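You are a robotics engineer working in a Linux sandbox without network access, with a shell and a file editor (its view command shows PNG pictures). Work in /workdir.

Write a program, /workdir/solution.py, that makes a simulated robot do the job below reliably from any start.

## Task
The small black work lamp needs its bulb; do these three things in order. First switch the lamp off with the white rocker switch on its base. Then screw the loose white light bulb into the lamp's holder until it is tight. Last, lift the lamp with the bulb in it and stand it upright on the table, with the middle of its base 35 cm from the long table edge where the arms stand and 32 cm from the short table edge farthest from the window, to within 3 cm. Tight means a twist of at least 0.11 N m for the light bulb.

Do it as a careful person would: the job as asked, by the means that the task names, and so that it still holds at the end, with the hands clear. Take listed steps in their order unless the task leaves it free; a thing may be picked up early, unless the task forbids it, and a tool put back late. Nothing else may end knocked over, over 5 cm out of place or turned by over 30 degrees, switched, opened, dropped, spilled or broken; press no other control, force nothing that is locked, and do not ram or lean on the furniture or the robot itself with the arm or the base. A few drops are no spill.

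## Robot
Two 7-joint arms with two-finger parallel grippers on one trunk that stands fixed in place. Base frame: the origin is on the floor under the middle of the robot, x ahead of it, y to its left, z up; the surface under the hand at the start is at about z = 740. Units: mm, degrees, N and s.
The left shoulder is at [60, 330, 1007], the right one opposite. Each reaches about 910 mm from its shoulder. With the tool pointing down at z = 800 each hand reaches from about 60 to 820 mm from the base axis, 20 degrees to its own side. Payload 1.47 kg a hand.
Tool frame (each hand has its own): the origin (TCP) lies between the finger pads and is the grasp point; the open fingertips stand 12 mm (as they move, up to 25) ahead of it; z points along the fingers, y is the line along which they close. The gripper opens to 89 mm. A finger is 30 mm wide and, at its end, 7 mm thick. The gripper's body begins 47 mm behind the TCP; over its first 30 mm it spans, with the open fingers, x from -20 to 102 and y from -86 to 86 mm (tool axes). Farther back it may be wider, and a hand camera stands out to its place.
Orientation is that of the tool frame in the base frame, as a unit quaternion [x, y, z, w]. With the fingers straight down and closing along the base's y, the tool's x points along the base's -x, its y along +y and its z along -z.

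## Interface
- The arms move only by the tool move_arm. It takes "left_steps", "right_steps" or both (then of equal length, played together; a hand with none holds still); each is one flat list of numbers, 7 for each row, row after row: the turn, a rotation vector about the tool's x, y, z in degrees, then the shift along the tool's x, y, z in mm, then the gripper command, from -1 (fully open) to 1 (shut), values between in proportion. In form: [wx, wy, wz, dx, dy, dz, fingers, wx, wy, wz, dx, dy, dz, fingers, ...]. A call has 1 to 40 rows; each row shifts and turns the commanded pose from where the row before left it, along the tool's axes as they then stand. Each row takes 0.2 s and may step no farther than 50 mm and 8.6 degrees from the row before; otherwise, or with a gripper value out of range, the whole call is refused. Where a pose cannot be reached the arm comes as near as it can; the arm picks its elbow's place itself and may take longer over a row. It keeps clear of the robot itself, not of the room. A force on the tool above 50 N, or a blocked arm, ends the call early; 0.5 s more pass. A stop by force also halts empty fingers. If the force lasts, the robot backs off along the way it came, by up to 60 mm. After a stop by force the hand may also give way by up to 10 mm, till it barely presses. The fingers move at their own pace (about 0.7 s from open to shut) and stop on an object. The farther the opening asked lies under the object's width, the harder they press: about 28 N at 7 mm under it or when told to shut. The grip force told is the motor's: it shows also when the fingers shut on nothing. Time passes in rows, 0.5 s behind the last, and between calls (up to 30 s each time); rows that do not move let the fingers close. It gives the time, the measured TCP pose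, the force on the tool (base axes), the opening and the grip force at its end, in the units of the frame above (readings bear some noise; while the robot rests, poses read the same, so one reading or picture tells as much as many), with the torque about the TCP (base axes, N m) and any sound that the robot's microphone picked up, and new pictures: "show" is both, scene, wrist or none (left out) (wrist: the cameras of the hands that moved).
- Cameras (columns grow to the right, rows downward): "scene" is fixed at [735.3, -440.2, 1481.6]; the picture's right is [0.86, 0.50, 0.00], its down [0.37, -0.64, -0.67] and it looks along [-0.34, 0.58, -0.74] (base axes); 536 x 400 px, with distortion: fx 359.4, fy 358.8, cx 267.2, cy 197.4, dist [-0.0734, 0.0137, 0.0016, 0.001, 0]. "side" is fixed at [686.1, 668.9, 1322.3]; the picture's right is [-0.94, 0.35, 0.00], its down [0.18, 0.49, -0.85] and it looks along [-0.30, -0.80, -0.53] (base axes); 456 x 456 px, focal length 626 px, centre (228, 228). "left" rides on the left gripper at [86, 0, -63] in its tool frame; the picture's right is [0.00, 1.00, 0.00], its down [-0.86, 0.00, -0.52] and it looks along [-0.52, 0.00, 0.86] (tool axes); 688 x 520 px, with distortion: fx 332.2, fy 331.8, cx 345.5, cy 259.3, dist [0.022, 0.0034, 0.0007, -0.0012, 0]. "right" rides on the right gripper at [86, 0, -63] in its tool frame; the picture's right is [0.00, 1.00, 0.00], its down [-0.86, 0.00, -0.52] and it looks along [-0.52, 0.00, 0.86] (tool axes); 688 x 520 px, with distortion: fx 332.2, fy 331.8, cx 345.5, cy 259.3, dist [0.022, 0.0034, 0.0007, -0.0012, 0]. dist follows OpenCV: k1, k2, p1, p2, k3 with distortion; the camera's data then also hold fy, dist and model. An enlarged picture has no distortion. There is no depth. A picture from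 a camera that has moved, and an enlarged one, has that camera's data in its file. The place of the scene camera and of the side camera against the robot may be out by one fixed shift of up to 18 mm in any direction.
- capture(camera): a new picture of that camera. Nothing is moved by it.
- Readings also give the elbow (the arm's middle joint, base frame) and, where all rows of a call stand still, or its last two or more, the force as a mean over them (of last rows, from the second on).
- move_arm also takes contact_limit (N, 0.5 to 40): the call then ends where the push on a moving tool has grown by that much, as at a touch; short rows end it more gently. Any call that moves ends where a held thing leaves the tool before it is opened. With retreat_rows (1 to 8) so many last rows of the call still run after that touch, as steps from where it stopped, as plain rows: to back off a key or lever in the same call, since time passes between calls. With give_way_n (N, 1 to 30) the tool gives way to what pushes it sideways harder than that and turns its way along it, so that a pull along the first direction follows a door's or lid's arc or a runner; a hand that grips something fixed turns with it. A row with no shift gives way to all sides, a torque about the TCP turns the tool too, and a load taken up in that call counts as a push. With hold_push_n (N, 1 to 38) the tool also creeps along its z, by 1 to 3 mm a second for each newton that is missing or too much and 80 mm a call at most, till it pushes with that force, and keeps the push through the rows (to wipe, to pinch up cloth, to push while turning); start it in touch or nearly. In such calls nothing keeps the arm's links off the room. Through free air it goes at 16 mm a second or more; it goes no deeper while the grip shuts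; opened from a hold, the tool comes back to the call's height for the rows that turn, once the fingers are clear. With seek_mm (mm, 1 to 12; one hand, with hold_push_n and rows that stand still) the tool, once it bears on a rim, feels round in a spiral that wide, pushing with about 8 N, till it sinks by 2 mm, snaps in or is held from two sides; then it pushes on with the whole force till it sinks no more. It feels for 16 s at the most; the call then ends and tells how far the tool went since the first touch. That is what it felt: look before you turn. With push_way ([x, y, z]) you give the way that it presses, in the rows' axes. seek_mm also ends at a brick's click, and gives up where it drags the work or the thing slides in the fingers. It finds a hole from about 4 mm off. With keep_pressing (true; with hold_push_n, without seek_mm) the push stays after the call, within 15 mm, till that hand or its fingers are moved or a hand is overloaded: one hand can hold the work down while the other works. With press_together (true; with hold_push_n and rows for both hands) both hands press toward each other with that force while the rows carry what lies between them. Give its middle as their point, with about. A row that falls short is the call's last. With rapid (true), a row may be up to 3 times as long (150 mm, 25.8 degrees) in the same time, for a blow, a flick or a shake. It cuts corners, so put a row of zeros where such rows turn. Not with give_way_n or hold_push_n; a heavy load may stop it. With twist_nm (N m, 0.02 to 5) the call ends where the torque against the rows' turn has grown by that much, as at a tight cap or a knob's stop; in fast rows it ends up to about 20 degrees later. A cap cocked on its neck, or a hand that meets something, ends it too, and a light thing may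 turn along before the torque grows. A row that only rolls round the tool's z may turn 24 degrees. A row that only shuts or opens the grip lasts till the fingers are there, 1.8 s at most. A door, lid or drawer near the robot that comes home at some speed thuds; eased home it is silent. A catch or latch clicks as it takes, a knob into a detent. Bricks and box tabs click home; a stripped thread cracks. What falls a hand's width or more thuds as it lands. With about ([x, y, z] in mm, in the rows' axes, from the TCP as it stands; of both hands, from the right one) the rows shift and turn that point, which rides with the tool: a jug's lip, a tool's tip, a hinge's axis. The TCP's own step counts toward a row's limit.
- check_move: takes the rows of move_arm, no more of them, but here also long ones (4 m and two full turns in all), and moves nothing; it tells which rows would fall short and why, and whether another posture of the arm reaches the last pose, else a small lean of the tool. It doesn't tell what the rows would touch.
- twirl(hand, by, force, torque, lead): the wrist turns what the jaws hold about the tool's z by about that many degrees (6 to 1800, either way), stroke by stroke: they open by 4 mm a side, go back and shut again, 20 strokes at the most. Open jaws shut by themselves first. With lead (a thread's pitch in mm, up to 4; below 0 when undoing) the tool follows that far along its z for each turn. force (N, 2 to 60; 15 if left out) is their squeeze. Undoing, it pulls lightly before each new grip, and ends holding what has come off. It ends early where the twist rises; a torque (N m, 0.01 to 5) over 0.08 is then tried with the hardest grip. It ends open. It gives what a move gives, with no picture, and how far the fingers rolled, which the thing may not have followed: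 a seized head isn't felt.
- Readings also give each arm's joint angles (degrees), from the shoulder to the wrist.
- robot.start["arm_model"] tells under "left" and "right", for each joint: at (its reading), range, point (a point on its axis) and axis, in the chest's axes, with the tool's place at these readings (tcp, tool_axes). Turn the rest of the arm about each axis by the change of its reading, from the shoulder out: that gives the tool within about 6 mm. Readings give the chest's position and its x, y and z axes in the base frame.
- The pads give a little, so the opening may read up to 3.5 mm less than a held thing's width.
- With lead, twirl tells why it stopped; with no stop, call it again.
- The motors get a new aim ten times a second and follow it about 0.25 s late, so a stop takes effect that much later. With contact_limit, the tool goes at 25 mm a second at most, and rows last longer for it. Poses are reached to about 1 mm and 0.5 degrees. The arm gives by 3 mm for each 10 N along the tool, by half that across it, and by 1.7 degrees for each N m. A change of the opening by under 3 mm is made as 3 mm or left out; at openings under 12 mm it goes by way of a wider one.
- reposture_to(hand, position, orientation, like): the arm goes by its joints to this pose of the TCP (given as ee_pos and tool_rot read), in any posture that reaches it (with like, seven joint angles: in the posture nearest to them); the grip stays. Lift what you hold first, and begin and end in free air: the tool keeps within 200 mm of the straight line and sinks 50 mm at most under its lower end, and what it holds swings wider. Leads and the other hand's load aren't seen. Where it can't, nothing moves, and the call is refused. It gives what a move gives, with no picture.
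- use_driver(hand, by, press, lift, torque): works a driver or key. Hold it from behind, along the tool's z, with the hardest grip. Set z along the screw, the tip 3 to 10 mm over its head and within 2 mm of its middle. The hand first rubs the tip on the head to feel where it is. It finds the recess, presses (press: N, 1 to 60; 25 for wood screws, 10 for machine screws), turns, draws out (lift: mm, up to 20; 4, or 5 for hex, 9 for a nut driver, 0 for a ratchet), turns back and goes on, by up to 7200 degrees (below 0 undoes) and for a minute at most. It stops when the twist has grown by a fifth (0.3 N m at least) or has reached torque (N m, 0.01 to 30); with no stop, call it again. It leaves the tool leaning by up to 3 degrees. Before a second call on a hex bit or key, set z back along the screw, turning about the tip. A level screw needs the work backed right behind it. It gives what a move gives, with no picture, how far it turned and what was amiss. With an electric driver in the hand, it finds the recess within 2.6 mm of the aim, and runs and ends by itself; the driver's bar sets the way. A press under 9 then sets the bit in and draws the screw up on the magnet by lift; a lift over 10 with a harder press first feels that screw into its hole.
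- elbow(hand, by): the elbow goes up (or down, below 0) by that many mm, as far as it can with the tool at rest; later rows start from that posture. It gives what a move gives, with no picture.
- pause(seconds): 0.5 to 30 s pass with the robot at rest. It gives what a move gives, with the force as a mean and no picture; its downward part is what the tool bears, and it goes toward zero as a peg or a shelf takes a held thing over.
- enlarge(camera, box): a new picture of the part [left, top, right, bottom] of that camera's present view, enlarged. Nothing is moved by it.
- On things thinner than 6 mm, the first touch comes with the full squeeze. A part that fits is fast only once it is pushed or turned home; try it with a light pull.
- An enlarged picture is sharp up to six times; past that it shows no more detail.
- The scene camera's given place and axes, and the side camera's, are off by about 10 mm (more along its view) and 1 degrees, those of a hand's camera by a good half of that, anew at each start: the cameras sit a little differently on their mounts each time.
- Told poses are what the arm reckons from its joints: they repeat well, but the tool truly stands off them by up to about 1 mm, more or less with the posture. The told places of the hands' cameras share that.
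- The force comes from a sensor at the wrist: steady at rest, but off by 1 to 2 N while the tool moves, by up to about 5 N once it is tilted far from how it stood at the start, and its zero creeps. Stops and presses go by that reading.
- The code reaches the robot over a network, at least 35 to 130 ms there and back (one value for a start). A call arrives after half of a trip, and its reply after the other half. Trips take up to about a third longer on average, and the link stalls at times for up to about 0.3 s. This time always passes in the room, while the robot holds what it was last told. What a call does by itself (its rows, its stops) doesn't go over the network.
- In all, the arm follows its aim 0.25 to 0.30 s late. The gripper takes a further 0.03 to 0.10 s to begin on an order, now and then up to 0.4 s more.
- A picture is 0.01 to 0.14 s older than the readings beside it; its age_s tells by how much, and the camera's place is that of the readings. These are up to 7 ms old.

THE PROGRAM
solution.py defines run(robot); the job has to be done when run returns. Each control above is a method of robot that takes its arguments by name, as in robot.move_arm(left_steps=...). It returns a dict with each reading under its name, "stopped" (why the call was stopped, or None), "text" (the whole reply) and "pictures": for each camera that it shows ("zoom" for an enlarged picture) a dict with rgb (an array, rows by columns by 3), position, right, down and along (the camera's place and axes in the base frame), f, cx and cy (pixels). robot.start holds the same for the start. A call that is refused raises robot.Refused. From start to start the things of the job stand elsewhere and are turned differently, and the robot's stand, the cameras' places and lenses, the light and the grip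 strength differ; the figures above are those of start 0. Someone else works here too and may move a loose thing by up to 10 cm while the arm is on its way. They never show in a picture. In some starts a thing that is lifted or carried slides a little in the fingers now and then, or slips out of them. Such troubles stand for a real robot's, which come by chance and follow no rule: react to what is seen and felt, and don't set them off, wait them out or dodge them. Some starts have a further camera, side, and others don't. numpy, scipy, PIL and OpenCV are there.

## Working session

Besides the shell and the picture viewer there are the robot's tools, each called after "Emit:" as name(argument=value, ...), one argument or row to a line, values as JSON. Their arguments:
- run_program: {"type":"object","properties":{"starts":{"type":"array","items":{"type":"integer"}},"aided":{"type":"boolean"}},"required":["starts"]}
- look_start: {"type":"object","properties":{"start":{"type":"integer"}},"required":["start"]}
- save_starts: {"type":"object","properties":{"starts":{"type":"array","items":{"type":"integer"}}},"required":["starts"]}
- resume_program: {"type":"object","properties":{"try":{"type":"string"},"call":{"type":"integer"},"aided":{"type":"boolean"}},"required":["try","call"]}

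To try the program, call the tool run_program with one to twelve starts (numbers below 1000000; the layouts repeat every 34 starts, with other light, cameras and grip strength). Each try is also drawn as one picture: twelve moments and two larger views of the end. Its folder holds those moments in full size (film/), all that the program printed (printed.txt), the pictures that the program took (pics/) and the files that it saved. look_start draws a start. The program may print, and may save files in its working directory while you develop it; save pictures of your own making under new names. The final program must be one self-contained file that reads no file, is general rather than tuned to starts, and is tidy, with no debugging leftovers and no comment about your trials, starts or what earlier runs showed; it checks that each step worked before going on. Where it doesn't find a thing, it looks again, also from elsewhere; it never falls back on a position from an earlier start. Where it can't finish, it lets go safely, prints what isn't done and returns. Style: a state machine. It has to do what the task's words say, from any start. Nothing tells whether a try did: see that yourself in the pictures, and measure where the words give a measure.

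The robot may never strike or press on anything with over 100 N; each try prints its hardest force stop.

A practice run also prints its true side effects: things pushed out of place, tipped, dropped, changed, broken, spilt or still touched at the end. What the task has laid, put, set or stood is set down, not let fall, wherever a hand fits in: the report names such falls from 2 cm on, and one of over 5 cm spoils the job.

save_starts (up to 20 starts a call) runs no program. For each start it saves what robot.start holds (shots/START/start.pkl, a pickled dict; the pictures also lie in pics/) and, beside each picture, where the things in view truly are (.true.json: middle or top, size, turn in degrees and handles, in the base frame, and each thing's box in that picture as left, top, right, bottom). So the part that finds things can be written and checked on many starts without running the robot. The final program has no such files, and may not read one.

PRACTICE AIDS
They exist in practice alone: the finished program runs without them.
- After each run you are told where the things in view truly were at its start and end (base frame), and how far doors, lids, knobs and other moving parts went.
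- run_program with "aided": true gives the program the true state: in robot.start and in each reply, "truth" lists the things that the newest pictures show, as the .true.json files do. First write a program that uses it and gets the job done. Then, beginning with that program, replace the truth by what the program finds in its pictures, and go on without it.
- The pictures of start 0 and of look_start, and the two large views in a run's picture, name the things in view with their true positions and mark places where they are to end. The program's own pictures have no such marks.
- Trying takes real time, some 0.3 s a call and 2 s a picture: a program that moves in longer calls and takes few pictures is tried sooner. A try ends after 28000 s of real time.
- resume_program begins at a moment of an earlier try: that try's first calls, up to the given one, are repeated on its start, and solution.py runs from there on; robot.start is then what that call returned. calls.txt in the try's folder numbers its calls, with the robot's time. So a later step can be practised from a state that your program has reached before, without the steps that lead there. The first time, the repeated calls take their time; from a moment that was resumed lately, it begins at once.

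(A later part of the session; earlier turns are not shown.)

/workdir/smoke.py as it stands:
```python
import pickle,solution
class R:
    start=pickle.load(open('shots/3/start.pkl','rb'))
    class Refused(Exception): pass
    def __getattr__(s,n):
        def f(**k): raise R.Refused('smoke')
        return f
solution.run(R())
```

```bash
cd /workdir && sed -n 1060,1633p solution.py
```

```text
        return self.things["lamp"]

    @property
    def bulb(self):
        return self.things["bulb"]

    def latest(self, count):
        return list(self.views)[-count:]

    def expect(self, name, pose):
        self.things[name] = Thing(LAMP if name == "lamp" else BULB, pose)
        self.planner.room.leave_out(pose.origin, 50 if name == "lamp" else 40)

    def expect_assembled(self, foot, height):
        self.expect("lamp", Pose(foot, UPRIGHT))
        self.expect("bulb", Pose(foot + height * UP, UPRIGHT))

    def survey(self, arms):
        """Looks over the table from six stations, from other ones every second time."""
        self.surveys += 1
        for (x, y, lean), sign in itertools.product(STATIONS[1 - self.surveys % 2], (1, -1)):
            arm = max(arms, key=lambda arm: sign * arm.shoulder[1])
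            options = [Option(arm, [Pose(on_table((x, sign * y), 335), leaning(side, lean))]) for side in (180, 195, 165)]
            self.planner.approach(options, OPEN, alone=len(arms) == 1)
            self.planner.room.add(arm.view())
        self.surveyed = self.latest(6)

    def look(self, arms, target, sides):
        """Brings one of the hands' cameras to look at `target` from one of the azimuths `sides`; gives that arm."""
        options = [looking(arm, target, side, dip, distance, roll) for distance in (240, 300) for side in sides
                   for dip in (50, 58) for roll in (0, 30, -30) for arm in arms]
        arm = self.planner.approach(options, OPEN, margins=(20, 25, 25)).arm
        self.planner.room.add(arm.view())
        return arm

    def look_at_lamp(self, arms, sides):
        return self.look(arms, self.lamp.pose.place(33 * UP), sides)

    def look_at_switch(self, arms):
        sides = sorted(range(90, 271, 15), key=lambda side: abs(abs(wrap(side - self.yaw)) - 70) + abs(side - 220) / 4)
        return self.look_at_lamp(arms, sides[:5])

    def measure_lamp(self, arm):
        """Measures the standing lamp from where the hand is, which also improves the cameras' calibration."""
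        screens = [thing for thing in self.things.values() if thing is not self.lamp]
        fit = Fit(arm.view(self.lamp.hull), LAMP, [self.lamp.pose], 20, screens=screens)
        if fit.support < 0.6:
            raise Trouble("the lamp is not where it was expected")
        shift = (fit.pose.origin - self.lamp.pose.origin) * [1, 1, 0]
        if self.looks[arm] >= 2 and np.linalg.norm(shift) > 6:
            self.expect("lamp", self.lamp.pose.shifted(shift))
        if not self.lamp.sightings:
            self.sighted.append(self.lamp)
        self.lamp.sightings.append(fit)
        self.looks[arm] += 1
        calibrate([each.mount for each in self.arms], self.sighted)
        return fit

    def read_switch(self, fits):
        """Notes how the lamp is turned, and gives how much its rocker looks switched off."""
        reading = read_rocker(fits)
        if not reading:
            raise Trouble("the switch was not seen")
        self.yaw += wrap(reading[0] - self.yaw)
        return reading[1]

    def measure_bulb(self, view, guesses, search):
        """Measures the bulb while it is out of the lamp, on the table or in the hand."""
        fits = [Fit(view, BULB, [guess], search, 5.0, [self.lamp]) for guess in guesses]
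        fit = max(fits, key=lambda fit: fit.support * fit.count)
        if fit.support < 0.55:
            raise Trouble("the bulb is not where it was expected")
        return fit.pose

    def find_bulb(self):
        """Finds the loose bulb, standing or lying, in the last survey and measures it from near by."""
        found = [(*best_place([globe_likeness(view, GRID + height * UP) for view in self.surveyed]), height)
                 for height in (CAP_DEPTH, GLOBE_RADIUS)]
        foot, likeness, height = max(found, key=lambda place: place[1])
        if likeness < 0.3:
            raise Trouble("the bulb was not found")
        globe = foot + height * UP
        self.expect("bulb", Pose(globe, UPRIGHT))
        wanted = (225, 170, 260, 130)[(self.surveys - 1) % 4]
        arm = self.look(self.arms, globe, sorted(range(120, 271, 15), key=lambda side: abs(side - wanted)))
        view = arm.view(on_table(globe) + np.r_[80 * heading(np.arange(0, 360, 45.0)), [110 * UP]])
        self.expect("bulb", self.measure_bulb(view, loose_bulb_guesses(view, globe), 8))
        self.planner.room.leave_out(self.bulb.pose.place(-55 * UP), 28)

    def measure_assembled(self, arm):
        """Measures the lamp with the bulb in its holder; gives the lamp's fit and the height of the globe."""
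        view = arm.view(np.r_[self.lamp.hull, self.bulb.hull])
        lamp = fit_lamp(view, self.lamp.pose, 15, [self.bulb])
        if lamp.support < 0.55:
            raise Trouble("the lamp is not where it was expected")
        guess = Pose(lamp.pose.place((self.bulb.pose.origin[2] - TABLE_Z) * UP), lamp.pose.axes)
        bulb = Fit(view, BULB, [guess], 8, 2.0, [Thing(LAMP, lamp.pose)])
        if bulb.support < 0.5:
            raise Trouble("the bulb is not in the holder")
        height = lamp.pose.local(bulb.pose.place(-45 * UP))[2] + 45
        foot = on_table(lamp.pose.place(HOLDER_GRIP_HEIGHT * UP))
        self.expect_assembled(foot if np.linalg.norm(foot - self.lamp.pose.origin) > 2.5 else self.lamp.pose.origin, height)
        return lamp, height


# ---------------------------------------------------------------- ways of doing the steps

SIDES = 240, 210, 270, 180, 150, 120, 90
HOVER_HEIGHT = RIM_HEIGHT + CAP_DEPTH + 6
LAMP_LIFT = 43.0
Stroke = namedtuple("Stroke", "lean side span")


def stepped_back(pose):
    return pose.shifted(-80 * pose.axes[:, 2])


def press_options(planner, arms, foot, yaw):
    """Tool poses in which the lowest edge of the shut fingertips holds the rocker's outer end down, best first."""
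    spot, ahead, beside = Pose(foot, about_z(yaw)).place(on_rocker([(6, 0), (7, 0), (6, 1)], ROCKER_OFF))
    normal = np.cross(ahead - spot, beside - spot)
    gripper = Gripper(SHUT)
    tip = np.array([(x, y, gripper.reach) for x in (-15, 15) for y in (-6.5, 6.5)])
    backs = tip * [0.55, 2, 1] - 8 * UP
    poses, costs = [], []
    for side, lean, roll in itertools.product(range(0, 360, 10), (20, 30, 40, 50), range(-180, 180, 15)):
        axes = leaning(side, lean, roll)
        heights = tip @ axes.T @ normal
        weights = np.exp(heights.min() - heights)
        proud = (backs @ axes.T @ normal).min() - heights.min()
        if proud > -0.5:
            poses.append(Pose(spot - axes @ (weights @ tip / weights.sum()), axes))
            costs.append(lean / 60 - 0.3 * np.cos(np.radians(side - 180)) - 0.2 * min(weights.sum(), 2) - 0.3 * min(proud, 2.5))
    body = gripper.points[gripper.points[:, 2] < 5]
    room, things, _ = np.minimum(*(planner.gaps([pose.shifted(up * UP) for pose in poses], body) for up in (0, 15)))
    merit = np.minimum(room, 45) / 25 + np.minimum(things, 13) / 5 - costs
    return [Option(arm, [poses[k].shifted(45 * UP - 65 * poses[k].axes[:, 2]), poses[k]])
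            for k in np.argsort(-merit) if things[k] >= 5 for arm in arms]


def holding(held, globe, side):
    """The tool pose that has the bulb, `held` in the tool frame, upright at `globe`, the camera at azimuth `side`."""
    down = -held.axes[:, 2]
    outward = unit(CAMERA_PLACE - (CAMERA_PLACE @ down) * down)
    axes = about_z(side) @ np.array([outward, np.cross(-down, outward), -down])
    return Pose(globe - axes @ held.origin, axes)


def insertion(held, foot, side):
    return [holding(held, foot + height * UP, side) for height in (HOVER_HEIGHT + 20, INSERTED)]


def lying_grasps(planner, bulb):
    """Holds across a lying bulb's globe with the camera toward its cap; the roomiest and most endwise come first."""
    side = azimuth(bulb.axes[:, 2])
    grasps = [Pose(bulb.origin + 8 * UP, about_z(side + skew) @ turn([np.radians(cant), 0.0, 0.0]) @ leaning(0, lean, 180))
              for skew, cant, lean in itertools.product(range(-36, 37, 12), (0, 10, -10), (45, 35, 25, 15, 0))]
    room = planner.gaps(grasps, Gripper(AJAR).points)[0]
    merit = np.minimum(room, 20) / 15 + [(bulb.axes[:, 2] @ grasp.axes) @ (0, 0, -1) for grasp in grasps]
    return [grasps[k] for k in np.argsort(-merit)]


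def pick_options(planner, arms, bulb, foot):
    """Holds on the globe with which the cap can be lowered into the lamp at `foot`, with some reach to spare."""
    standing = bulb.axes[2, 2] > 0.9
    grasps = [Pose(bulb.origin, leaning(side, lean)) for lean in (20, 30) for side in SIDES]
    for grasp, arm in itertools.product(grasps if standing else lying_grasps(planner, bulb), arms):
        poses = [stepped_back(grasp), grasp, Pose(on_table(bulb.origin, HOVER_HEIGHT + 20), grasp.axes)]
        beyond = foot + 12 * heading(azimuth(foot - arm.shoulder))
        onward = insertion(grasp.relative(bulb), beyond, azimuth(grasp.axes[:, 0])) if standing else []
        yield Option(arm, poses + onward)


def swing(stroke, globe):
    return [Pose(globe, leaning(stroke.side - turned, stroke.lean)) for turned in (0, stroke.span)]


def stroke_options(planner, arms, globe):
    """Swings of a leaning hand about the lamp's axis that are clear of the room, best first."""
    sides, found = np.arange(60, 301, 10), []
    for lean in (20, 30):
        room = planner.gaps([Pose(globe, leaning(side, lean)) for side in sides], Gripper(AJAR).points)[0]
        for (rank, arm), span, k in itertools.product(enumerate(arms), (140, 110, 80, 60), range(len(sides))):
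            if k >= span // 10:
                merit = min(room[k - span // 10:k + 1].min(), 40) / 20 + span / 100 - lean / 50
                found.append((merit - abs(sides[k] - span / 2 - 220) / 300 - rank / 2, arm, Stroke(lean, sides[k], span)))
    for _, arm, stroke in sorted(found, key=lambda entry: -entry[0]):
        yield Option(arm, swing(stroke, globe), stroke)


def carry_options(arms, foot, goal, winding):
    """Ways to carry the lamp by its holder while turning it by `winding`, which unwinds the cord from its base.

    The fingers come from above and take the holder's upper part, since the cord may stand in a loop beside it.
    Where one hold can't turn it far enough, the lamp goes only as far as the cord that is still wound allows.
    """
    most = max(abs(winding) - 25, 0)
    for amount in np.linspace(most, min(most, 40), 1 + int(most // 30)):
        degrees = np.sign(winding) * amount
        shortfall = max(abs(winding - degrees) - 60, 0) / max(np.linalg.norm(goal - foot), 1)
        shift = (goal - foot) * max(1 - shortfall, 0)
        for middle, lean, arm in itertools.product((180, 190, 170, 200, 160, 215, 145, 230, 130, 250, 110), (55, 65), arms):
            side = middle - degrees / 2
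            take = Pose(foot + HOLDER_GRIP_HEIGHT * UP + 5 * heading(side), leaning(side, lean))
            way = [take.turned(t * degrees, foot).shifted(t * t * shift + LAMP_LIFT * UP) for t in np.linspace(0, 1, 7)]
            put = way[-1].shifted(-LAMP_LIFT * UP)
            yield Option(arm, [stepped_back(take), take, *way, put, stepped_back(put)], side)


# ---------------------------------------------------------------- the job

PRESS_FORCES, OUTWARD_DRAG = (14, 25, 38), 0.3
PUSH = 9.0
SNUG_TWIST, TIGHT_TWISTS = 0.11, (0.17, 0.17, 0.15)
TIGHTENING_STEP, TIGHTENING_STEPS = 2.5, 8
PATIENCE = 12


class Job:
    """Each state is a method that does one step, checks it, and gives the next state. Trouble leads to `recover`."""

    def __init__(self, robot):
        readings = dict(robot.start)
        self.arms = [Arm(robot, readings, side) for side in ("left", "right")]
        self.planner = Planner(self.arms)
        self.sight = Sight(self.arms, self.planner)
        self.switched_off = self.inserted = self.tight = self.placed = self.clicked = False
        self.arm = self.held_bulb = self.held_lamp = None
        self.goal = self.socket_side = self.unwound_yaws = self.picked_at = self.stroke = self.way = None
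        self.screwed, self.barred_sides = 0.0, []
        self.count = Counter()

    def run(self):
        state = self.survey
        while state and self.count["troubles"] < PATIENCE + 4:
            try:
                state = state()
            except Trouble as trouble:
                print(f"{state.__name__}: {trouble}")
                self.count["troubles"] += 1
                state = self.recover
        steps = {"switching the lamp off": self.switched_off, "screwing the bulb in": self.tight,
                 "standing the lamp at its place": self.placed}
        undone = [step for step, done in steps.items() if not done]
        print(f"Not done: {', '.join(undone)}." if undone else "The job is done.")

    # ---- helpers

    @property
    def foot(self):
        return self.sight.lamp.pose.origin

    @property
    def patient(self):
        return max(self.count["troubles"], self.count["carries"]) < PATIENCE

    @property
    def free_arms(self):
        return [arm for arm in self.arms if not len(arm.load)]

    def near_arms(self, point):
        return sorted(self.arms, key=lambda arm: np.linalg.norm(arm.shoulder - point) - 200 * (arm is self.arm))

    def approach(self, options, opening, **how):
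        option = self.planner.approach(options, opening, **how)
        self.arm = option.arm
        return option

    def grip_globe(self):
        if abs(self.arm.grip(SHUT) - 2 * GLOBE_RADIUS) > 4.5:
            self.arm.grip(AJAR)
            raise Trouble("the bulb is not between the fingers")

    def note_held_bulb(self, pose):
        """Notes where the bulb is while the hand has it; None when the hand has it no more."""
        self.held_bulb = pose and self.arm.pose.relative(pose)
        self.arm.load = self.held_bulb.place(BULB.hull) if pose else np.zeros((0, 3))

    def measure_held_bulb(self, view=None):
        view = view or self.arm.view(self.arm.pose.place(1.3 * self.arm.load))
        last = self.arm.pose.absolute(self.held_bulb)
        pose = self.sight.measure_bulb(view, [last, held_bulb_guess(view, self.arm.pose, last.axes)], 2)
        self.note_held_bulb(pose)
        return pose

    def measure_held_lamp(self):
        """Notes how the lamp hangs in the fingers, and gives how far it has sunk since the last look."""
        last = self.arm.pose.absolute(self.held_lamp)
        lamp = fit_lamp(self.arm.view(last.place(LAMP.hull)), last, 12, [Thing(BULB, last.shifted(SEATED * last.axes[:, 2]))])
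        aloft = lamp.support > 0.48 and lamp.pose.origin[2] > TABLE_Z + LAMP_LIFT - 15
        if not aloft or abs(self.arm.read("width") - HOLDER_WIDTH) > HOLDER_SLACK:
            raise Trouble("the lamp slid in the fingers")
        self.held_lamp = self.arm.pose.relative(lamp.pose)
        return last.origin[2] - lamp.pose.origin[2]

    def bear_down(self, unloaded, push):
        """Presses the lamp straight onto the table, so that it neither turns along nor tilts."""
        for _ in range(5):
            excess = self.arm.read("force") - unloaded - push * UP
            if np.linalg.norm(excess) < 2.2:
                return
            self.arm.move([self.arm.pose.shifted(np.clip(excess * [0.25, 0.25, 0.5], -3, 3))], 1.5)

    def twist(self, degrees, rate, **stops):
        """Turns the held bulb clockwise and follows its thread down; tells whether the turn was stopped."""
        start = self.arm.pose
        angles = np.linspace(0, degrees, int(np.ceil(degrees / rate)) + 1)[1:]
        stopped = self.arm.move([start.turned(-a, start.origin).shifted(-a / 360 * PITCH * UP) for a in angles], **stops)
        self.screwed -= np.degrees(turn_vector(self.arm.pose.axes @ start.axes.T)[2])
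        return bool(stopped)

    def release_globe(self, unloaded):
        self.bear_down(unloaded, 0.0)
        self.arm.grip(AJAR)

    def next_step(self):
        if not self.switched_off:
            return self.press_switch
        if not self.inserted:
            return self.insert_bulb if self.held_bulb else self.pick_bulb
        return self.inspect_lamp if self.tight else self.reach_bulb

    # ---- states: finding the things

    def survey(self):
        sight = self.sight
        sight.survey(self.free_arms)
        (bare, likeness), (crowned, crown) = (best_place([lamp_likeness(view, GRID, with_bulb) for view in sight.surveyed])
                                              for with_bulb in (False, True))
        if max(likeness, crown) < 0.3:
            raise Trouble("the lamp was not found")
        self.inserted = crown > 0.62 and not self.held_bulb
        sight.things.clear()
        if self.inserted:
            sight.expect_assembled(crowned, (INSERTED + SEATED) / 2)
        else:
            sight.expect("lamp", Pose(bare, UPRIGHT))
            self.tight, self.screwed = False, 0.0
        return self.study_lamp

    def study_lamp(self):
        sight = self.sight
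        fits = [sight.measure_lamp(sight.look_at_lamp([arm], side + np.array([0, 15, -15, 30, -30])))
                for arm in self.free_arms[::-1] for side in (185, 255)]
        offness = sight.read_switch(fits) / len(fits)
        if self.count["presses"] and abs(offness) > 0.15:
            self.switched_off = offness > 0
        if self.goal is None:
            self.goal, self.socket_side = measure_table(sight.views)
        turns = unwinding_turns(sight.latest(len(fits)), self.foot, sight.yaw, self.socket_side)
        self.unwound_yaws = [sight.yaw + degrees for degrees in turns]
        return self.next_step() if self.inserted or self.held_bulb else self.find_bulb

    def find_bulb(self):
        self.sight.find_bulb()
        return self.next_step()

    # ---- states: the switch

    def press_switch(self):
        planned = self.foot
        options = press_options(self.planner, self.free_arms, planned, self.sight.yaw)
        arm, (ready, pressed), _ = self.planner.approach(options, SHUT, margins=(10, 2, 6))
        self.sight.measure_lamp(arm)
        if np.linalg.norm(self.foot - planned) > 8:
            raise Trouble("the lamp has moved")
        above = pressed.shifted(self.foot - planned + 9 * UP)
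        arm.creep([above])
        arm.settle(above)
        self.clicked = arm.press_down(PRESS_FORCES[min(self.count["presses"], 2)], OUTWARD_DRAG * heading(self.sight.yaw))
        self.count["presses"] += 1
        arm.go([ready], 15)
        self.sight.expect("lamp", self.sight.lamp.pose)
        return self.check_switch

    def check_switch(self):
        sight = self.sight
        offness = sight.read_switch([sight.measure_lamp(sight.look_at_switch(self.planner.working))])
        self.switched_off = offness > (-0.1 if self.clicked else max(0.3 - 0.1 * self.count["presses"], 0.0))
        if not self.switched_off and self.count["presses"] >= len(PRESS_FORCES):
            raise Trouble("the switch is still on")
        return self.next_step()

    # ---- states: the bulb

    def pick_bulb(self):
        planned = self.sight.bulb.pose
        options = pick_options(self.planner, self.near_arms(planned.origin), planned, self.foot)
        arm, (_, grasp, lifted, *_), _ = self.approach(options, AJAR, margins=(2 if self.count["troubles"] else 15, 3, 3))
        bulb = self.sight.measure_bulb(arm.view(self.sight.bulb.hull), [planned], 8)
        grasp = grasp.shifted(bulb.origin - planned.origin)
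        arm.creep([grasp.shifted(-45 * grasp.axes[:, 2]), grasp])
        arm.settle(grasp)
        self.grip_globe()
        del self.sight.things["bulb"]
        self.picked_at, self.count["tries with this hold"] = on_table(bulb.origin), 0
        self.note_held_bulb(bulb)
        arm.go([lifted], 20)
        return self.insert_bulb

    def insert_bulb(self):
        arm, sight = self.arm, self.sight
        self.count["tries with this hold"] += 1
        self.measure_held_bulb()
        wanted = azimuth(arm.pose.axes[:, 0]) - 35 * (self.count["insertions"] % 3)
        options = [Option(arm, insertion(self.held_bulb, self.foot, side), side)
                   for side in sorted(SIDES, key=lambda side: abs(wrap(side - wanted)))]
        side = self.approach(options, 2 * GLOBE_RADIUS, step=25).detail
        self.measure_held_bulb()
        mouth = self.foot + RIM_HEIGHT * UP
        for _ in range(4):
            arm.creep([holding(self.held_bulb, on_table(mouth, HOVER_HEIGHT), side)])
            view = arm.view(np.r_[sight.lamp.hull, arm.pose.place(arm.load)])
            bulb = self.measure_held_bulb(view)
            lamp = Fit(view, LAMP, [sight.lamp.pose], 10, screens=[Thing(BULB, bulb)])
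            if lamp.support < 0.55:
                raise Trouble("the holder is not where it was expected")
            mouth = lamp.pose.place(RIM_HEIGHT * UP)
            miss = (mouth - bulb.place(-CAP_DEPTH * UP)) * [1, 1, 0]
            if np.linalg.norm(miss) < 1.5 and bulb.axes[2, 2] > np.cos(np.radians(1.5)):
                break
        self.count["insertions"] += 1
        aim = arm.pose.shifted(miss)
        arm.move([aim.shifted(-2 * UP), aim.shifted(-32 * UP)], 2, contact_limit=6)
        height = arm.pose.place(self.held_bulb.origin)[2] - TABLE_Z
        if height > INSERTED + 4:
            raise Trouble("the cap did not go into the holder")
        arm.grip(AJAR)
        self.note_held_bulb(None)
        sight.expect_assembled(self.foot, INSERTED)
        sight.measure_assembled(arm)
        self.inserted = True
        return self.reach_bulb

    def reach_bulb(self):
        globe = self.sight.bulb.pose.origin
        self.stroke = self.approach(stroke_options(self.planner, self.near_arms(globe), globe), AJAR).detail
        return self.grip_bulb

    def grip_bulb(self):
        self.sight.measure_assembled(self.arm)
        self.arm.settle(swing(self.stroke, self.sight.bulb.pose.origin)[0])
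        return self.screw_bulb

    def screw_bulb(self):
        arm = self.arm
        unloaded = arm.force_at_rest()
        self.grip_globe()
        self.bear_down(unloaded, PUSH)
        stopped = self.twist(self.stroke.span - TIGHTENING_STEPS * TIGHTENING_STEP, 5, twist_nm=SNUG_TWIST)
        twisted = arm.read("ft_torque")
        self.release_globe(unloaded)
        snug = stopped or (twisted - arm.read("ft_torque"))[2] > SNUG_TWIST
        return self.tighten_bulb if snug else self.swing_back

    def tighten_bulb(self):
        """Turns on in small steps, pressing harder at each, until the wrist feels a tight bulb at rest.

        The wrist sensor's zero changes as the hand turns, so it is taken anew here, with the fingers open.
        """
        arm = self.arm
        unloaded, untwisted = arm.force_at_rest(), arm.read("ft_torque")
        self.grip_globe()
        for step in range(TIGHTENING_STEPS):
            self.bear_down(unloaded, PUSH + 1.5 * step)
            self.twist(TIGHTENING_STEP, TIGHTENING_STEP / 2)
            firm = (arm.read("ft_torque") - untwisted)[2] > TIGHT_TWISTS[min(self.count["tightenings"], 2)]
            if firm:
                break
        self.release_globe(unloaded)
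        seated = self.sight.measure_assembled(arm)[1] < SEATED + (3.0 if self.screwed > 650 else 1.5)
        self.count["tightenings"] += seated
        self.tight = firm and seated
        if firm and not seated:
            raise Trouble("the bulb binds before it is seated")
        return self.inspect_lamp if self.tight else self.swing_back

    def swing_back(self):
        if self.screwed > 1100:
            raise Trouble("the bulb does not get tight")
        self.arm.go(swing(self.stroke, self.sight.bulb.pose.origin)[:1])
        return self.grip_bulb

    # ---- states: the lamp

    def inspect_lamp(self):
        lamp, _ = self.sight.measure_assembled(self.sight.look_at_switch(self.near_arms(self.foot)))
        if self.sight.read_switch([lamp]) < -0.15:
            raise Trouble("the switch looks on again")
        upright = lamp.pose.axes[2, 2] > np.cos(np.radians(2.5))
        self.placed = self.count["carries"] > 0 and upright and np.linalg.norm(self.foot - self.goal) < 12
        return self.finish if self.placed or not self.patient else self.lift_lamp

    def lift_lamp(self):
        planned, winding = self.foot, self.unwound_yaws[0] - self.sight.yaw
        options = carry_options(self.near_arms((planned + self.goal) / 2), planned, self.goal, winding)
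        options = sorted(options, key=lambda option: sum(abs(wrap(option.detail - side)) < 25 for side in self.barred_sides))
        arm, (ready, take, lifted, *way, _, _), side = self.approach(options, NARROW)
        self.sight.measure_assembled(arm)
        take, lifted = take.shifted(self.foot - planned), lifted.shifted(self.foot - planned)
        if not arm.feel_way(take) or abs(arm.grip(SHUT) - HOLDER_WIDTH) > HOLDER_SLACK:
            self.barred_sides.append(side)
            arm.grip(NARROW)
            arm.creep([ready])
            raise Trouble("the fingers did not get to the holder")
        self.barred_sides.clear()
        self.held_lamp = arm.pose.relative(self.sight.lamp.pose)
        arm.go([lifted], 8)
        self.count["carries"] += 1
        self.measure_held_lamp()
        self.way = path([arm.pose, *way], 5, 3)
        return self.carry_lamp

    def carry_lamp(self):
        """Carries the lamp a short way on, and looks whether it has slid; a stop without a slide is a tug of the cord."""
        arm = self.arm
        start, stretch, self.way = arm.pose, self.way[:8], self.way[8:]
        stopped = arm.move(stretch, 6.5, 4, contact_limit=3.5)
        if self.measure_held_lamp() < 2 and stopped:
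            arm.go(path([arm.pose, start], 5, 3)[:4], 6.5, 4)
            self.count["tugs"] += 1
            if self.count["tugs"] % 2 == 0:
                self.unwound_yaws.reverse()
            raise Trouble("the lamp was held back on its way")
        return self.carry_lamp if self.way else self.set_lamp_down

    def set_lamp_down(self):
        arm, held, self.held_lamp = self.arm, self.held_lamp, None
        arm.move([Pose(on_table(arm.pose.origin, HOLDER_GRIP_HEIGHT - 8), arm.pose.axes)], 2, contact_limit=10)
        arm.grip(NARROW)
        self.sight.yaw += azimuth(-arm.pose.axes[:, 2]) % 360 - azimuth(-held.axes[2]) % 360
        self.sight.expect_assembled(on_table(arm.pose.absolute(held).place(HOLDER_GRIP_HEIGHT * UP)), SEATED)
        arm.creep([stepped_back(arm.pose)])
        return self.inspect_lamp

    # ---- states: after trouble, and at the end

    def recover(self):
        """Sets a carried lamp down, takes the hands out of the way, and starts over with a look at the table."""
        if self.held_lamp:
            return self.set_lamp_down
        if self.held_bulb and abs(self.arm.grip(SHUT) - 2 * GLOBE_RADIUS) > 6:
            self.note_held_bulb(None)
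        for arm in self.arms:
            if arm in self.free_arms and arm.opening == SHUT and arm.read("width") > 3:
                arm.grip(AJAR)
            self.planner.park(arm)
        if self.held_bulb and (self.count["tries with this hold"] >= 3 or not self.patient):
            return self.put_bulb_back
        return self.survey if self.patient else None

    def put_bulb_back(self):
        """Stands the bulb where it was picked up, for another hold or for good."""
        def standing(side, heights):
            return [holding(self.held_bulb, self.picked_at + (CAP_DEPTH + height) * UP, side) for height in heights]

        self.count["tries with this hold"] = 0
        options = [Option(self.arm, standing(side, (15, 0)), side) for side in SIDES]
        arm, _, side = self.approach(options, 2 * GLOBE_RADIUS, step=25)
        self.measure_held_bulb()
        arm.move(standing(side, (8, -5)), 2, 3, contact_limit=4)
        arm.grip(AJAR)
        self.note_held_bulb(None)
        self.sight.expect("bulb", Pose(self.picked_at + CAP_DEPTH * UP, UPRIGHT))
        arm.creep([stepped_back(arm.pose)])
        return self.recover

    def finish(self):
        for arm in self.arms:
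            self.planner.park(arm)


def run(robot):
    Job(robot).run()
```

```bash
cd /workdir && sed -n 150,215p runs/038_start371022/calls.txt; cat build.sh; ls src; ls
```

```text
150 256.8 s move_arm
151 257.6 s move_arm
152 258.7 s move_arm
153 261.8 s move_arm
154 261.9 s enlarge
155 263.8 s move_arm
156 264.9 s pause
157 266.8 s move_arm
158 267.8 s move_arm
159 268.9 s move_arm
160 269.8 s move_arm
161 274.1 s move_arm
162 275.3 s move_arm
163 276.2 s move_arm
164 277.3 s move_arm
165 280.4 s move_arm
166 280.5 s enlarge
167 282.4 s move_arm
168 283.5 s pause
169 285.4 s move_arm
170 286.6 s move_arm
171 287.7 s move_arm
172 292.1 s move_arm
173 293.1 s move_arm
174 294.4 s pause
175 296.0 s move_arm
176 297.3 s move_arm
177 298.4 s move_arm
178 299.4 s move_arm
179 300.5 s move_arm
180 301.4 s move_arm
181 302.5 s move_arm
182 303.8 s move_arm
183 305.0 s move_arm
184 305.9 s move_arm
185 306.8 s move_arm
186 307.9 s move_arm
187 308.0 s enlarge
188 313.2 s move_arm
189 313.4 s capture
190 313.5 s enlarge
191 318.0 s move_arm
192 324.6 s move_arm
193 324.8 s enlarge
194 326.8 s pause
195 331.5 s move_arm
196 332.6 s pause
197 334.4 s move_arm
198 336.3 s move_arm
199 336.4 s enlarge
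200 343.6 s move_arm
201 343.8 s enlarge
202 346.6 s move_arm
203 346.8 s enlarge
204 349.6 s move_arm
205 349.7 s enlarge
206 351.3 s move_arm
207 351.4 s enlarge
208 357.7 s move_arm
209 358.7 s move_arm
210 363.0 s move_arm
211 367.6 s move_arm
212 367.8 s capture
213 367.9 s enlarge
214 371.6 s move_arm
215 375.0 s move_arm
#!/bin/bash
cd /workdir; cat src/*.py > S.py
if [ "$1" = final ]; then cp S.py solution.py; else
ST=$(python - <<'P'
import re
s=open('/workdir/src/k_job.py').read(); s=s[s.index('# ---- states'):]
print([n for n in re.findall(r'def (\w+)\(self\):',s) if n!='next_step'])
P
)
(cat S.py; echo "_STATES=$ST"; cat harness.py) > solution.py; fi
python -c "import solution"
python smoke.py | tail -1; rm -f pics.pkl fits.pkl heights.npy; python -m pyflakes S.py 2>/dev/null | head
a_base.py
b_view.py
c_find.py
d_fit.py
e_rocker.py
f_room.py
g_arm.py
h_plan.py
i_sight.py
j_options.py
k_job.py
S.py
bf.py
build.sh
c1.py
c2.py
c3.py
cal.py
cal2.py
cd1.py
cd2.py
dg.py
e1.py
e2.py
ed.py
el.py
exp1.py
exp2.py
exp3.py
exp4.py
exp5.py
exp6.py
fe.py
final_a.py
fz.py
g.py
harness.py
hb.py
hoop.py
kin.py
lb.py
lg.py
lib0.py
log.txt
ly.py
montage.py
p2.py
pics
pk.py
pl.py
pl2.py
pr.py
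ps.py
rf.py
rk.py
rs.py
runs
shots
show.py
smoke.py
solution.py
sp.py
src
src_018
src_024
src_037
start0
sv.py
t1.py
t10.py
t11.py
t12.py
t2.py
t20.py
t21.py
t22.py
t3.py
t4.py
t5.py
t6.py
t7.py
t8.py
t9.py
te.py
truth.py
tz.py
u1.py
u2.py
v
vf.py
viz.py
```

```bash
cd /workdir && cat harness.py && cat lg.py && ls runs/022_* -d && grep -l -i "50" runs/022_*/printed.txt; for d in runs/02[0-9]_* runs/03[0-7]_*; do [ -f $d/log.txt ] && grep -H -i -E "above|overload|force on" $d/log.txt | cut -c1-260; done | head -20
```

```text
# ======== development harness (not part of the final program)
import resource as _res, pickle as _pk, time as _time, traceback as _tb
_LOG=open('log.txt','w'); _PICS=[]; _FITS=[]; _T={}; _L={}; _S={}
def _f(x,n=1):
    return '['+' '.join(f'{v:.{n}f}' for v in np.ravel(x))+']'
def _log(*a): _LOG.write(" ".join(map(str,a))+"\n"); _LOG.flush()
class _Proxy:
    def __init__(s,r): s._r=r; s.start=r.start; s.Refused=r.Refused; s.n=0; s._truth(r.start)
    def _truth(s,r):
        t=r.get('truth')
        if isinstance(t,dict): t=t.get('things',t)
        for x in t or []:
            old=_L.get(x['name']); _T[x['name']]=x; _L.setdefault(x['name'],x)
            if x['name'] in('work lamp','light bulb') and (old is None or np.linalg.norm(np.subtract(old['centre'],x['centre']))>1.5 or old['tilt']!=x['tilt'] or abs(old['yaw']-x['yaw'])>3): _L[x['name']]=x; _log('  TRUTH',x['name'],x['centre'],'yaw',x['yaw'],'tilt',x['tilt'])
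            if x['name']=='lamp switch' and (old is None or old['now']!=x['now']): _L[x['name']]=x; _log('  TRUTH switch',x['now'])
            if x['name'] not in('work lamp','light bulb','lamp cord','lamp switch') and old and 'centre' in x and np.linalg.norm(np.subtract(old['centre'],x['centre']))>3 and x['name'] not in('memory stick','memory module'): _L[x['name']]=x; _log('  TRUTH other',x['name'],old['centre'],x['centre'])
    def __getattr__(s,name):
        def f(**kw):
            s.n+=1
            try: r=_inject(s._r,name,kw) or getattr(s._r,name)(**kw)
            except s._r.Refused as e: _log('  REFUSED',name,str(e)[:300],name[0]=='r' and (_f(kw['position']),_f(kw['like'],0))); raise
            h='left' if 'left_steps' in kw or kw.get('hand')=='left' or kw.get('camera')=='left' else 'right' if name!='pause' else _S.get('h','right')
            _S['h']=h
            if name not in('capture','enlarge'):
                n=len(kw.get(h+'_steps',[]))//7
                _log(f" c{s.n} {name[:5]} {h[0]} n{n}",*(f'{k[:5]}={v:.2f}' for k,v in kw.items() if k in('contact_limit','twist_nm')),f"t{r['clock']:.0f}",_f(r[h+'_ee_pos']),'F'+_f(r[h+'_force']),'T'+_f(r[h+'_ft_torque'],3),f"w{r[h+'_width']}",'q'+_f(r[h+'_joint angles'],0),('STOP '+r['stopped'][:110]) if r['stopped'] else '',*[f'{k}={v}' for k,v in r.items() if 'sound' in k or 'hear' in k])
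            s._truth(r)
            for c,p in r.get('pictures',{}).items():
                q={k:v for k,v in p.items() if k!='rgb'}; q['png']=cv2.imencode('.jpg',p['rgb'][...,::-1],[cv2.IMWRITE_JPEG_QUALITY,97])[1]
                _PICS.append(dict(q,cam=c,src=h,call=s.n,truth=dict(_T),state=_S.get('state'),mounts=[a.mount.copy() for a in _S['job'].arms],hand=(r.get(h+'_ee_pos'),r.get(h+'_tool_rot'),r.get(h+'_width'))))
            return r
        return f
def _hook(cls,name,after):
    g=getattr(cls,name)
    def f(self,*a,**k):
        r=g(self,*a,**k); after(self,r,*a); return r
    f.__name__=name; setattr(cls,name,f)
import os as _os
try: _START=int(_os.getcwd().split('start')[-1])
except ValueError: _START=0
_MODE=_START//1000 if not 3500<=_START<3600 else -1
_DONE=set()
def _once(k):
    if k in _DONE: return False
    _DONE.add(k); _log('!! INJECT',k); return True
def _inject(r,name,kw):
    st=_S.get('state'); j=_S.get('job')
    if name!='move_arm' or not j or not j.arm: return
    key=j.arm.side+'_steps'; rows=kw.get(key)
    if not rows: return
    n={(1,'pick_bulb'):1,(2,'insert_bulb'):3,(9,'pick_bulb'):3,(5,'lift_lamp'):5,(6,'carry_lamp'):6}.get((_MODE,st))
    if n and (j.held_bulb or j.held_lamp) and len(rows)>=7*n and _once('slip'):
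        r.move_arm(**{key:rows[:7*n]}); a=np.radians(_START*47.0); _MODE in(1,2,9) and r.move_arm(**{key:[8*np.cos(a),8*np.sin(a),0,0,0,0,1.0]*4}); r.move_arm(**{key:[0]*6+[-0.9]}); out=r.move_arm(**{key:[0]*6+[1.0]})
        out['stopped']='injected: the held thing left the tool'; return out
    if _MODE==7 and st=='insert_bulb' and kw.get('contact_limit')==6 and _once('miss'):
        r.move_arm(**{key:[0,0,0,0,9,0,1.0]})
def _fake(j,name):
    def sh(what,v):
        for w in what: j.planner.things[w].pose=j.planner.things[w].pose.shifted(np.r_[v,0]); j.planner.things[w].sightings=[]
    if _MODE==-1 and name=='reach_bulb': pass
    if _MODE==3 and name=='press_switch' and _once('lamp moved'): j.sight.expect('lamp',j.sight.lamp.pose.shifted(np.array([-50,30,0])))
    if _MODE==3 and name=='pick_bulb' and _once('bulb moved'): sh(['bulb'],[-40,-30])
    if _MODE==4 and name=='insert_bulb' and _once('slide'):
        o,a=j.held_bulb; j.held_bulb=Pose(o+[5,0,-8],turn([0,0.25,0])@a); j.sight.expect('lamp',j.sight.lamp.pose.shifted(np.array([-45,-25,0])))
    if _MODE==8 and name=='reach_bulb' and _once('moved1'): j.sight.expect_assembled(j.foot+[-30,-25,0],INSERTED)
    if _MODE==8 and name=='lift_lamp' and _once('moved2'): j.sight.expect_assembled(j.foot+[-60,10,0],SEATED)
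def _state(name):
    g=getattr(Job,name)
    def f(self):
        _S['state']=name; _fake(self,name); _log('==',name,'cpu%.0f'%_time.process_time(),'mem%d'%(_res.getrusage(0).ru_maxrss/1024)); return g(self)
    f.__name__=name; setattr(Job,name,f)
for _n in [n for n in vars(Job) if n in _STATES]: _state(_n)
def _fitlog(s,r,*a):
    _log('  fit','LAMP' if s.shape is LAMP else 'BULB',_f(s.pose.origin),'ax'+_f(np.degrees(s.pose.axes[:2,2])),'sup%.2f/%d'%(s.support,s.count),'pic',len(_PICS)-1)
    t=_T.get('work lamp' if s.shape is LAMP else 'light bulb'); _FITS.append(dict(shape='L' if s.shape is LAMP else 'B',state=_S.get('state'),rel=tuple(s.relative),pose=tuple(s.pose),truth=t,pic=len(_PICS)-1,sup=s.support,cam=s.view.camera()))
    _PICS[-1].setdefault('fits',[]).append((s.trace(s.pose)[1],s.found))
_hook(Fit,'__init__',_fitlog)
_hook(Planner,'can_work',lambda s,r,o,j:not r and np.array_equal(j,o.arm.joints) and _log('!! awkward',o.arm.side,_f(np.degrees(j),0)))
_hook(Arm,'go_home',lambda s,r:_log('!! home',s.side))
_hook(Planner,'way_out',lambda s,r,arm,j,pose,pts:r[0] is None and pose.gap(arm.pose)[0]<1e-6 and _log('!! no way out',arm.side))
_hook(Sight,'measure_lamp',lambda s,r,arm:_log('  obs lamp',_f(s.lamp.pose.origin),'mount',_f(arm.mount[:3])))
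_hook(Job,'screw_bulb',lambda s,r:_log('  screwed %.0f'%s.screwed))
_hook(Job,'tighten_bulb',lambda s,r:_log('  tightened %.0f'%s.screwed,s.tight))
_hook(Job,'study_lamp',lambda s,r:_log('  goal',_f(s.goal),'unwind %.0f'%(s.unwound_yaws[0]-s.sight.yaw)))
_ap=Job.approach
def _approach(s,*a,**k):
    if _MODE==-1 and _S['state']=='insert_bulb' and (_once('a') or _once('b') or _once('c')): raise Trouble('injected: no way')
    return _ap(s,*a,**k)
Job.approach=_approach
_bp=best_place
def best_place(m):
    r=_bp(m); _log('  place',_f(r[0]),'%.2f'%r[1]); return r
_hook(Planner,'approach',lambda s,r,*a:_log('  option',r.arm.side,'lean%.0f side%.0f cam%.0f'%(np.degrees(np.arccos(np.clip(-r.poses[0].axes[2,2],-1,1))),azimuth(-r.poses[0].axes[:,2])%360,azimuth(r.poses[0].axes[:,0])%360),r.detail and _f(r.detail,0),'gaps',_f(np.min(s.gaps(r.poses,Gripper(r.arm.opening).points),axis=1),0),'cpu%.0f'%_time.process_time()))
_hook(Sight,'measure_assembled',lambda s,r,*a:_log('  height %.1f'%r[1]))
_rr=read_rocker
def read_rocker(fits):
    r=_rr(fits); _log('  rocker',r and _f(r,2)); return r
_print=print
def print(*a): _print(*a); _log('!!',*a)
def run(robot):
    import os; _log('cwd',os.getcwd(),[k for k in robot.start if 'left' not in k and 'right' not in k])
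    job=Job(_Proxy(robot)); _S['job']=job
    try: job.run()
    except Exception: _log(_tb.format_exc()); print(_tb.format_exc()[-400:])
    finally:
        _pk.dump(_FITS,open('fits.pkl','wb')); _pk.dump(_PICS,open('pics.pkl','wb'))
        np.save('heights.npy',job.planner.room.heights())
import sys,glob,re
d=sorted(glob.glob(f'runs/{sys.argv[1]}_start{sys.argv[2]}'))[0]
o=sys.argv[3] if len(sys.argv)>3 else ''
L=open(glob.glob(d+'/**/log.txt',recursive=True)[0]).read().split('\n')
if len(sys.argv)>4: L=eval('L['+sys.argv[4]+']')
for l in L:
    if 'c' not in o and l.startswith(' c') and not('STOP' in l and 's' in o): continue
    if 'q' not in o: l=re.sub(r' q\[[^\]]*\]','',l)
    if 't' not in o: l=re.sub(r' T\[\S+ \S+ ',' Tz[',l)
    print(l[:200])
runs/022_start205
runs/022_start210
runs/022_start211
runs/022_start214
runs/022_start215
runs/022_start218
runs/022_start221
runs/022_start224
runs/020_start102/log.txt: c38 move_ l n11 conta=14.00 t79 [608.5 142.3 780.3] F[1.9 0.1 2.3] T[0.000 -0.040 0.000] w0.0 q[37 51 -22 75 7 74 -168] STOP stopped in row 11 (left hand): the force on the tool changed by as much as was asked; the commanded pose now
runs/020_start102/log.txt: c62 move_ r n17 conta=6.00 t129 [563.7 129.7 901.2] F[1.3 1.5 0.0] T[-0.010 -0.090 0.020] w53.8 q[44 32 -4 92 14 38 151] STOP stopped in row 17 (right hand): the force on the tool changed by as much as was asked; the commanded pose n
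runs/020_start102/log.txt: c162 move_ l n26 conta=10.00 t325 [577.1 -22.1 818.5] F[-0.4 0.3 -4.1] T[-0.020 0.030 0.060] w36.5 q[-91 -73 117 79 5 63 -81] STOP stopped in row 26 (left hand): the force on the tool changed by as much as was asked; the commanded po
runs/020_start102/log.txt: c179 move_ l n26 conta=10.00 t371 [578.3 -36.2 818.6] F[0.0 -0.1 -3.6] T[0.050 0.020 -0.030] w35.8 q[-103 -51 149 92 -54 55 -53] STOP stopped in row 25 (left hand): the force on the tool changed by as much as was asked; the commanded
runs/020_start104/log.txt: c58 move_ r n17 conta=6.00 t128 [671.2 95.4 902.6] F[0.7 0.1 1.3] T[0.030 0.060 0.040] w53.5 q[34 47 -2 66 13 50 146] STOP stopped in row 17 (right hand): the force on the tool changed by as much as was asked; the commanded pose now 
runs/020_start109/log.txt: c38 move_ l n11 conta=14.00 t82 [552.9 79.6 780.9] F[-0.4 -0.2 1.1] T[0.030 0.080 0.010] w0.0 q[36 24 -8 128 1 8 -127] STOP stopped in row 10 (left hand): the force on the tool changed by as much as was asked; the commanded pose now 
runs/020_start109/log.txt: c56 move_ r n17 conta=6.00 t123 [599.2 90.9 900.9] F[-1.0 0.1 0.7] T[-0.050 -0.120 -0.040] w53.6 q[37 32 -1 90 13 39 147] STOP stopped in row 17 (right hand): the force on the tool changed by as much as was asked; the commanded pose 
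runs/020_start109/log.txt: c214 move_ r n26 conta=10.00 t390 [531.0 -32.0 820.3] F[1.0 0.7 -2.2] T[0.070 0.120 -0.110] w36.4 q[47 23 -2 130 -118 48 -26] STOP stopped in row 25 (right hand): the force on the tool changed by as much as was asked; the commanded p
runs/020_start113/log.txt: c41 move_ l n11 conta=14.00 t93 [636.1 71.2 779.6] F[1.7 -0.6 2.1] T[-0.120 -0.030 -0.040] w0.0 q[68 72 -66 73 44 72 134] STOP stopped in row 11 (left hand): the force on the tool changed by as much as was asked; the commanded pose n
runs/020_start113/log.txt: c61 move_ l n17 conta=6.00 t162 [597.9 104.4 901.3] F[-0.9 1.4 0.0] T[-0.220 -0.100 -0.030] w53.8 q[30 25 0 97 -24 60 -78] STOP stopped in row 17 (left hand): the force on the tool changed by as much as was asked; the commanded pose 
runs/020_start113/log.txt: c151 move_ r n26 conta=10.00 t372 [582.2 26.8 817.5] F[-0.1 0.1 -2.6] T[-0.110 0.060 0.010] w35.8 q[60 60 -10 68 -53 84 -52] STOP stopped in row 26 (right hand): the force on the tool changed by as much as was asked; the commanded po
runs/020_start113/log.txt: c170 move_ l n26 conta=10.00 t436 [579.5 16.2 818.4] F[-0.6 -0.6 -3.6] T[-0.010 -0.060 0.100] w36.5 q[4 29 28 125 -163 38 -23] STOP stopped in row 26 (left hand): the force on the tool changed by as much as was asked; the commanded p
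runs/020_start116/log.txt: c38 move_ l n11 conta=14.00 t84 [554.2 154.0 779.5] F[-0.8 0.3 2.1] T[-0.020 0.040 -0.020] w0.0 q[39 22 -15 132 32 7 -70] STOP stopped in row 11 (left hand): the force on the tool changed by as much as was asked; the commanded pose n
runs/020_start116/log.txt: c53 move_ l n17 conta=6.00 t132 [571.5 107.5 900.3] F[0.6 -0.1 0.7] T[0.050 0.100 -0.010] w53.8 q[59 24 -33 104 -9 56 -86] STOP stopped in row 17 (left hand): the force on the tool changed by as much as was asked; the commanded pose 
runs/020_start116/log.txt: c154 move_ r n26 conta=10.00 t349 [528.7 15.2 818.4] F[0.2 3.5 -1.8] T[-0.190 0.060 -0.400] w36.5 q[44 23 -4 129 -154 38 -12] STOP stopped in row 26 (right hand): the force on the tool changed by as much as was asked; the commanded p
runs/020_start121/log.txt: c39 move_ l n11 conta=14.00 t80 [600.6 -4.7 779.7] F[1.3 1.2 0.8] T[-0.220 0.170 0.050] w0.0 q[47 55 -9 68 -22 70 -164] STOP stopped in row 11 (left hand): the force on the tool changed by as much as was asked; the commanded pose now
runs/020_start121/log.txt: c57 move_ r n17 conta=6.00 t122 [555.7 26.8 901.8] F[-0.8 -0.2 0.4] T[-0.070 -0.110 -0.010] w53.5 q[34 19 -0 110 13 33 144] STOP stopped in row 17 (right hand): the force on the tool changed by as much as was asked; the commanded pos
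runs/020_start121/log.txt: c136 move_ r n16 t262 [658.4 -124.6 977.7] F[-15.7 -4.8 -3.5] T[0.360 -1.310 0.070] w71.5 q[34 47 -19 48 -2 95 -43] STOP stopped in row 8 (right hand): the force on the tool passed its limit at 50 N (the readings are from after the
runs/020_start121/log.txt: c202 move_ l n26 conta=10.00 t434 [535.5 -68.8 819.4] F[-3.3 -2.0 -2.3] T[0.070 -0.260 0.460] w36.5 q[36 28 4 113 -167 17 -12] STOP stopped in row 26 (left hand): the force on the tool changed by as much as was asked; the commanded p
runs/020_start121/log.txt: c220 move_ l n26 conta=10.00 t481 [531.7 -84.7 818.4] F[-2.5 -2.5 -2.2] T[0.040 -0.040 0.480] w36.5 q[66 32 -22 117 -158 30 -1] STOP stopped in row 26 (left hand): the force on the tool changed by as much as was asked; the commanded 
```

```bash
cd /workdir && grep -H "passed its limit" runs/0[23]*/log.txt | cut -c1-200; ./build.sh; md5sum S.py
```

```text
runs/020_start121/log.txt: c136 move_ r n16 t262 [658.4 -124.6 977.7] F[-15.7 -4.8 -3.5] T[0.360 -1.310 0.070] w71.5 q[34 47 -19 48 -2 95 -43] STOP stopped in row 8 (right hand): the force on the tool
runs/022_start218/log.txt: c39 move_ l n11 conta=14.00 t74 [555.7 156.2 779.3] F[0.2 0.7 1.3] T[-0.040 -0.020 0.020] w0.0 q[38 22 -14 132 32 7 -71] STOP stopped in row 8 (left hand): the force on the 
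runs/022_start224/log.txt: c38 move_ l n11 conta=14.00 t70 [484.8 138.6 779.8] F[0.1 0.9 1.4] T[-0.040 0.000 0.000] w0.0 q[48 14 -24 144 -28 5 8] STOP stopped in row 9 (left hand): the force on the to
runs/028_start10219/log.txt: c50 move_ r n3 t105 [599.5 -1.9 778.9] F[0.6 0.1 1.8] T[-0.010 -0.090 -0.040] w0.0 q[24 37 4 103 48 30 -154] STOP stopped in row 3 (right hand): the force on the tool pass
runs/029_start294788/log.txt: c250 move_ l n12 t577 [503.4 118.9 925.1] F[-2.3 2.3 -2.7] T[-0.180 -0.310 -0.170] w0.0 q[34 -6 -9 142 -131 16 -44] STOP stopped in row 11 (left hand): the force on the t
runs/029_start294788/log.txt:!! recover: the left hand did not get there (stopped in row 11 (left hand): the force on the tool passed its limit at 55 N (the readings are from after the stop); the comm
runs/029_start294788/log.txt: c294 move_ r n12 t673 [808.5 -303.2 946.1] F[-0.6 -1.5 0.5] T[0.170 -0.040 0.040] w88.4 q[4 50 2 52 -14 63 146] STOP stopped in row 12 (right hand): the force on the tool
runs/029_start294788/log.txt:!! study_lamp: the right hand did not get there (stopped in row 12 (right hand): the force on the tool passed its limit at 50 N (the readings are from after the stop); the
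runs/029_start294788/log.txt: c357 move_ r n12 t810 [821.0 -300.4 959.6] F[-0.3 0.8 4.0] T[-0.020 0.140 -0.050] w88.7 q[3 47 2 58 -13 54 144] STOP stopped in row 12 (right hand): the force on the tool
runs/029_start294788/log.txt:!! study_lamp: the right hand did not get there (stopped in row 12 (right hand): the force on the tool passed its limit at 50 N (the readings are from after the stop); the
Not done: switching the lamp off, screwing the bulb in, standing the lamp at its place.
957ce19966ac25fb86d11d97a348a487  S.py
```

Emit:
run_program(
  starts=[371022],
)

```text
start 371022: the program ran to its end; ended at 381 s after 219 calls; force stops 0; side effects: none; picture: runs/039_start371022/film.png
truly, at the start (base frame, mm): lamp switch middle [564.0, 130.0, 758.0], turned to 10.0 degrees (shut -10.0, open 10.0); work lamp middle [571.0, 107.0, 790.0], turned -168.0 degrees; table corner top [530.0, -20.0, 740.0], turned -90.0 degrees; light bulb middle [500.0, 0.0, 792.0], turned -90.0 degrees; fan speed button middle [717.0, -14.0, 1073.0], slid to -0.0 (shut 0.0, open 2.0); reset button middle [722.0, -37.0, 1074.0], slid to -0.0 (shut 0.0, open 2.0); power button middle [721.0, 17.0, 1073.0], slid to -0.0 (shut 0.0, open 2.0); lamp plug middle [530.0, 284.0, 806.0], turned 0.0 degrees; memory stick middle [527.0, -90.0, 744.0], turned -10.0 degrees; memory stick middle [535.0, -121.0, 744.0], turned -1.0 degrees; memory stick middle [527.0, -151.0, 744.0], turned 8.0 degrees; lamp cord middle [541.0, 195.0, 746.0]
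truly, at the end (base frame, mm): lamp switch middle [511.0, 31.0, 758.0], turned to -10.0 degrees (shut -10.0, open 10.0); work lamp middle [530.0, 16.0, 790.0], turned -133.0 degrees; table corner top [530.0, -20.0, 740.0], turned -90.0 degrees; lamp plug middle [530.0, 284.0, 806.0], turned 0.0 degrees; speed dial middle [564.0, -354.0, 777.0], turned to 0.0 degrees (shut 0.0, open 270.0); processor middle [500.0, -465.0, 746.0], turned -82.0 degrees; chip tray middle [500.0, -465.0, 743.0], turned -82.0 degrees; memory module middle [497.0, -635.0, 804.0], turned -90.0 degrees; coin cell middle [575.0, -581.0, 790.0], turned -90.0 degrees; block battery middle [575.0, -402.0, 753.0], turned -90.0 degrees; tester switch middle [562.0, -305.0, 771.0], turned to -10.0 degrees (shut -10.0, open 10.0); fan tester middle [575.0, -352.0, 758.0], turned -90.0 degrees; socket plate middle [550.0, -635.0, 792.0], turned to -0.0 degrees (shut 0.0, open 110.0); spare mainboard middle [555.0, -635.0, 803.0], turned -90.0 degrees; lever catch middle [529.0, -673.0, 795.0], slid to 0.0 (shut 0.0, open 8.0); socket lever middle [548.0, -667.0, 792.0], turned to -0.0 degrees (shut 0.0, open 110.0)
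truly, parts that move: lamp switch turns from -10 (shut) to 10 (open) degrees: 10 at the start, -10 to 10 on the way, -10 at the end; fan speed button slides from 0 (shut) to 2 (open) mm: -0 at the start, -0 to -0 on the way, -0 at the end; reset button slides from 0 (shut) to 2 (open) mm: -0 at the start, -0 to -0 on the way, -0 at the end; power button slides from 0 (shut) to 2 (open) mm: -0 at the start, -0 to -0 on the way, -0 at the end; tester switch turns from -10 (shut) to 10 (open) degrees: -10 at the start, -10 to -10 on the way, -10 at the end; speed dial turns from 0 (shut) to 270 (open) degrees: 0 at the start, 0 to 0 on the way, 0 at the end; bit case lid turns from 0 (shut) to 150 (open) degrees: -0 at the start, -0 to -0 on the way, -0 at the end; front computer slot left latch turns from 0 (shut) to 35 (open) degrees: 0 at the start, 0 to 0 on the way, 0 at the end
The job is done.
```

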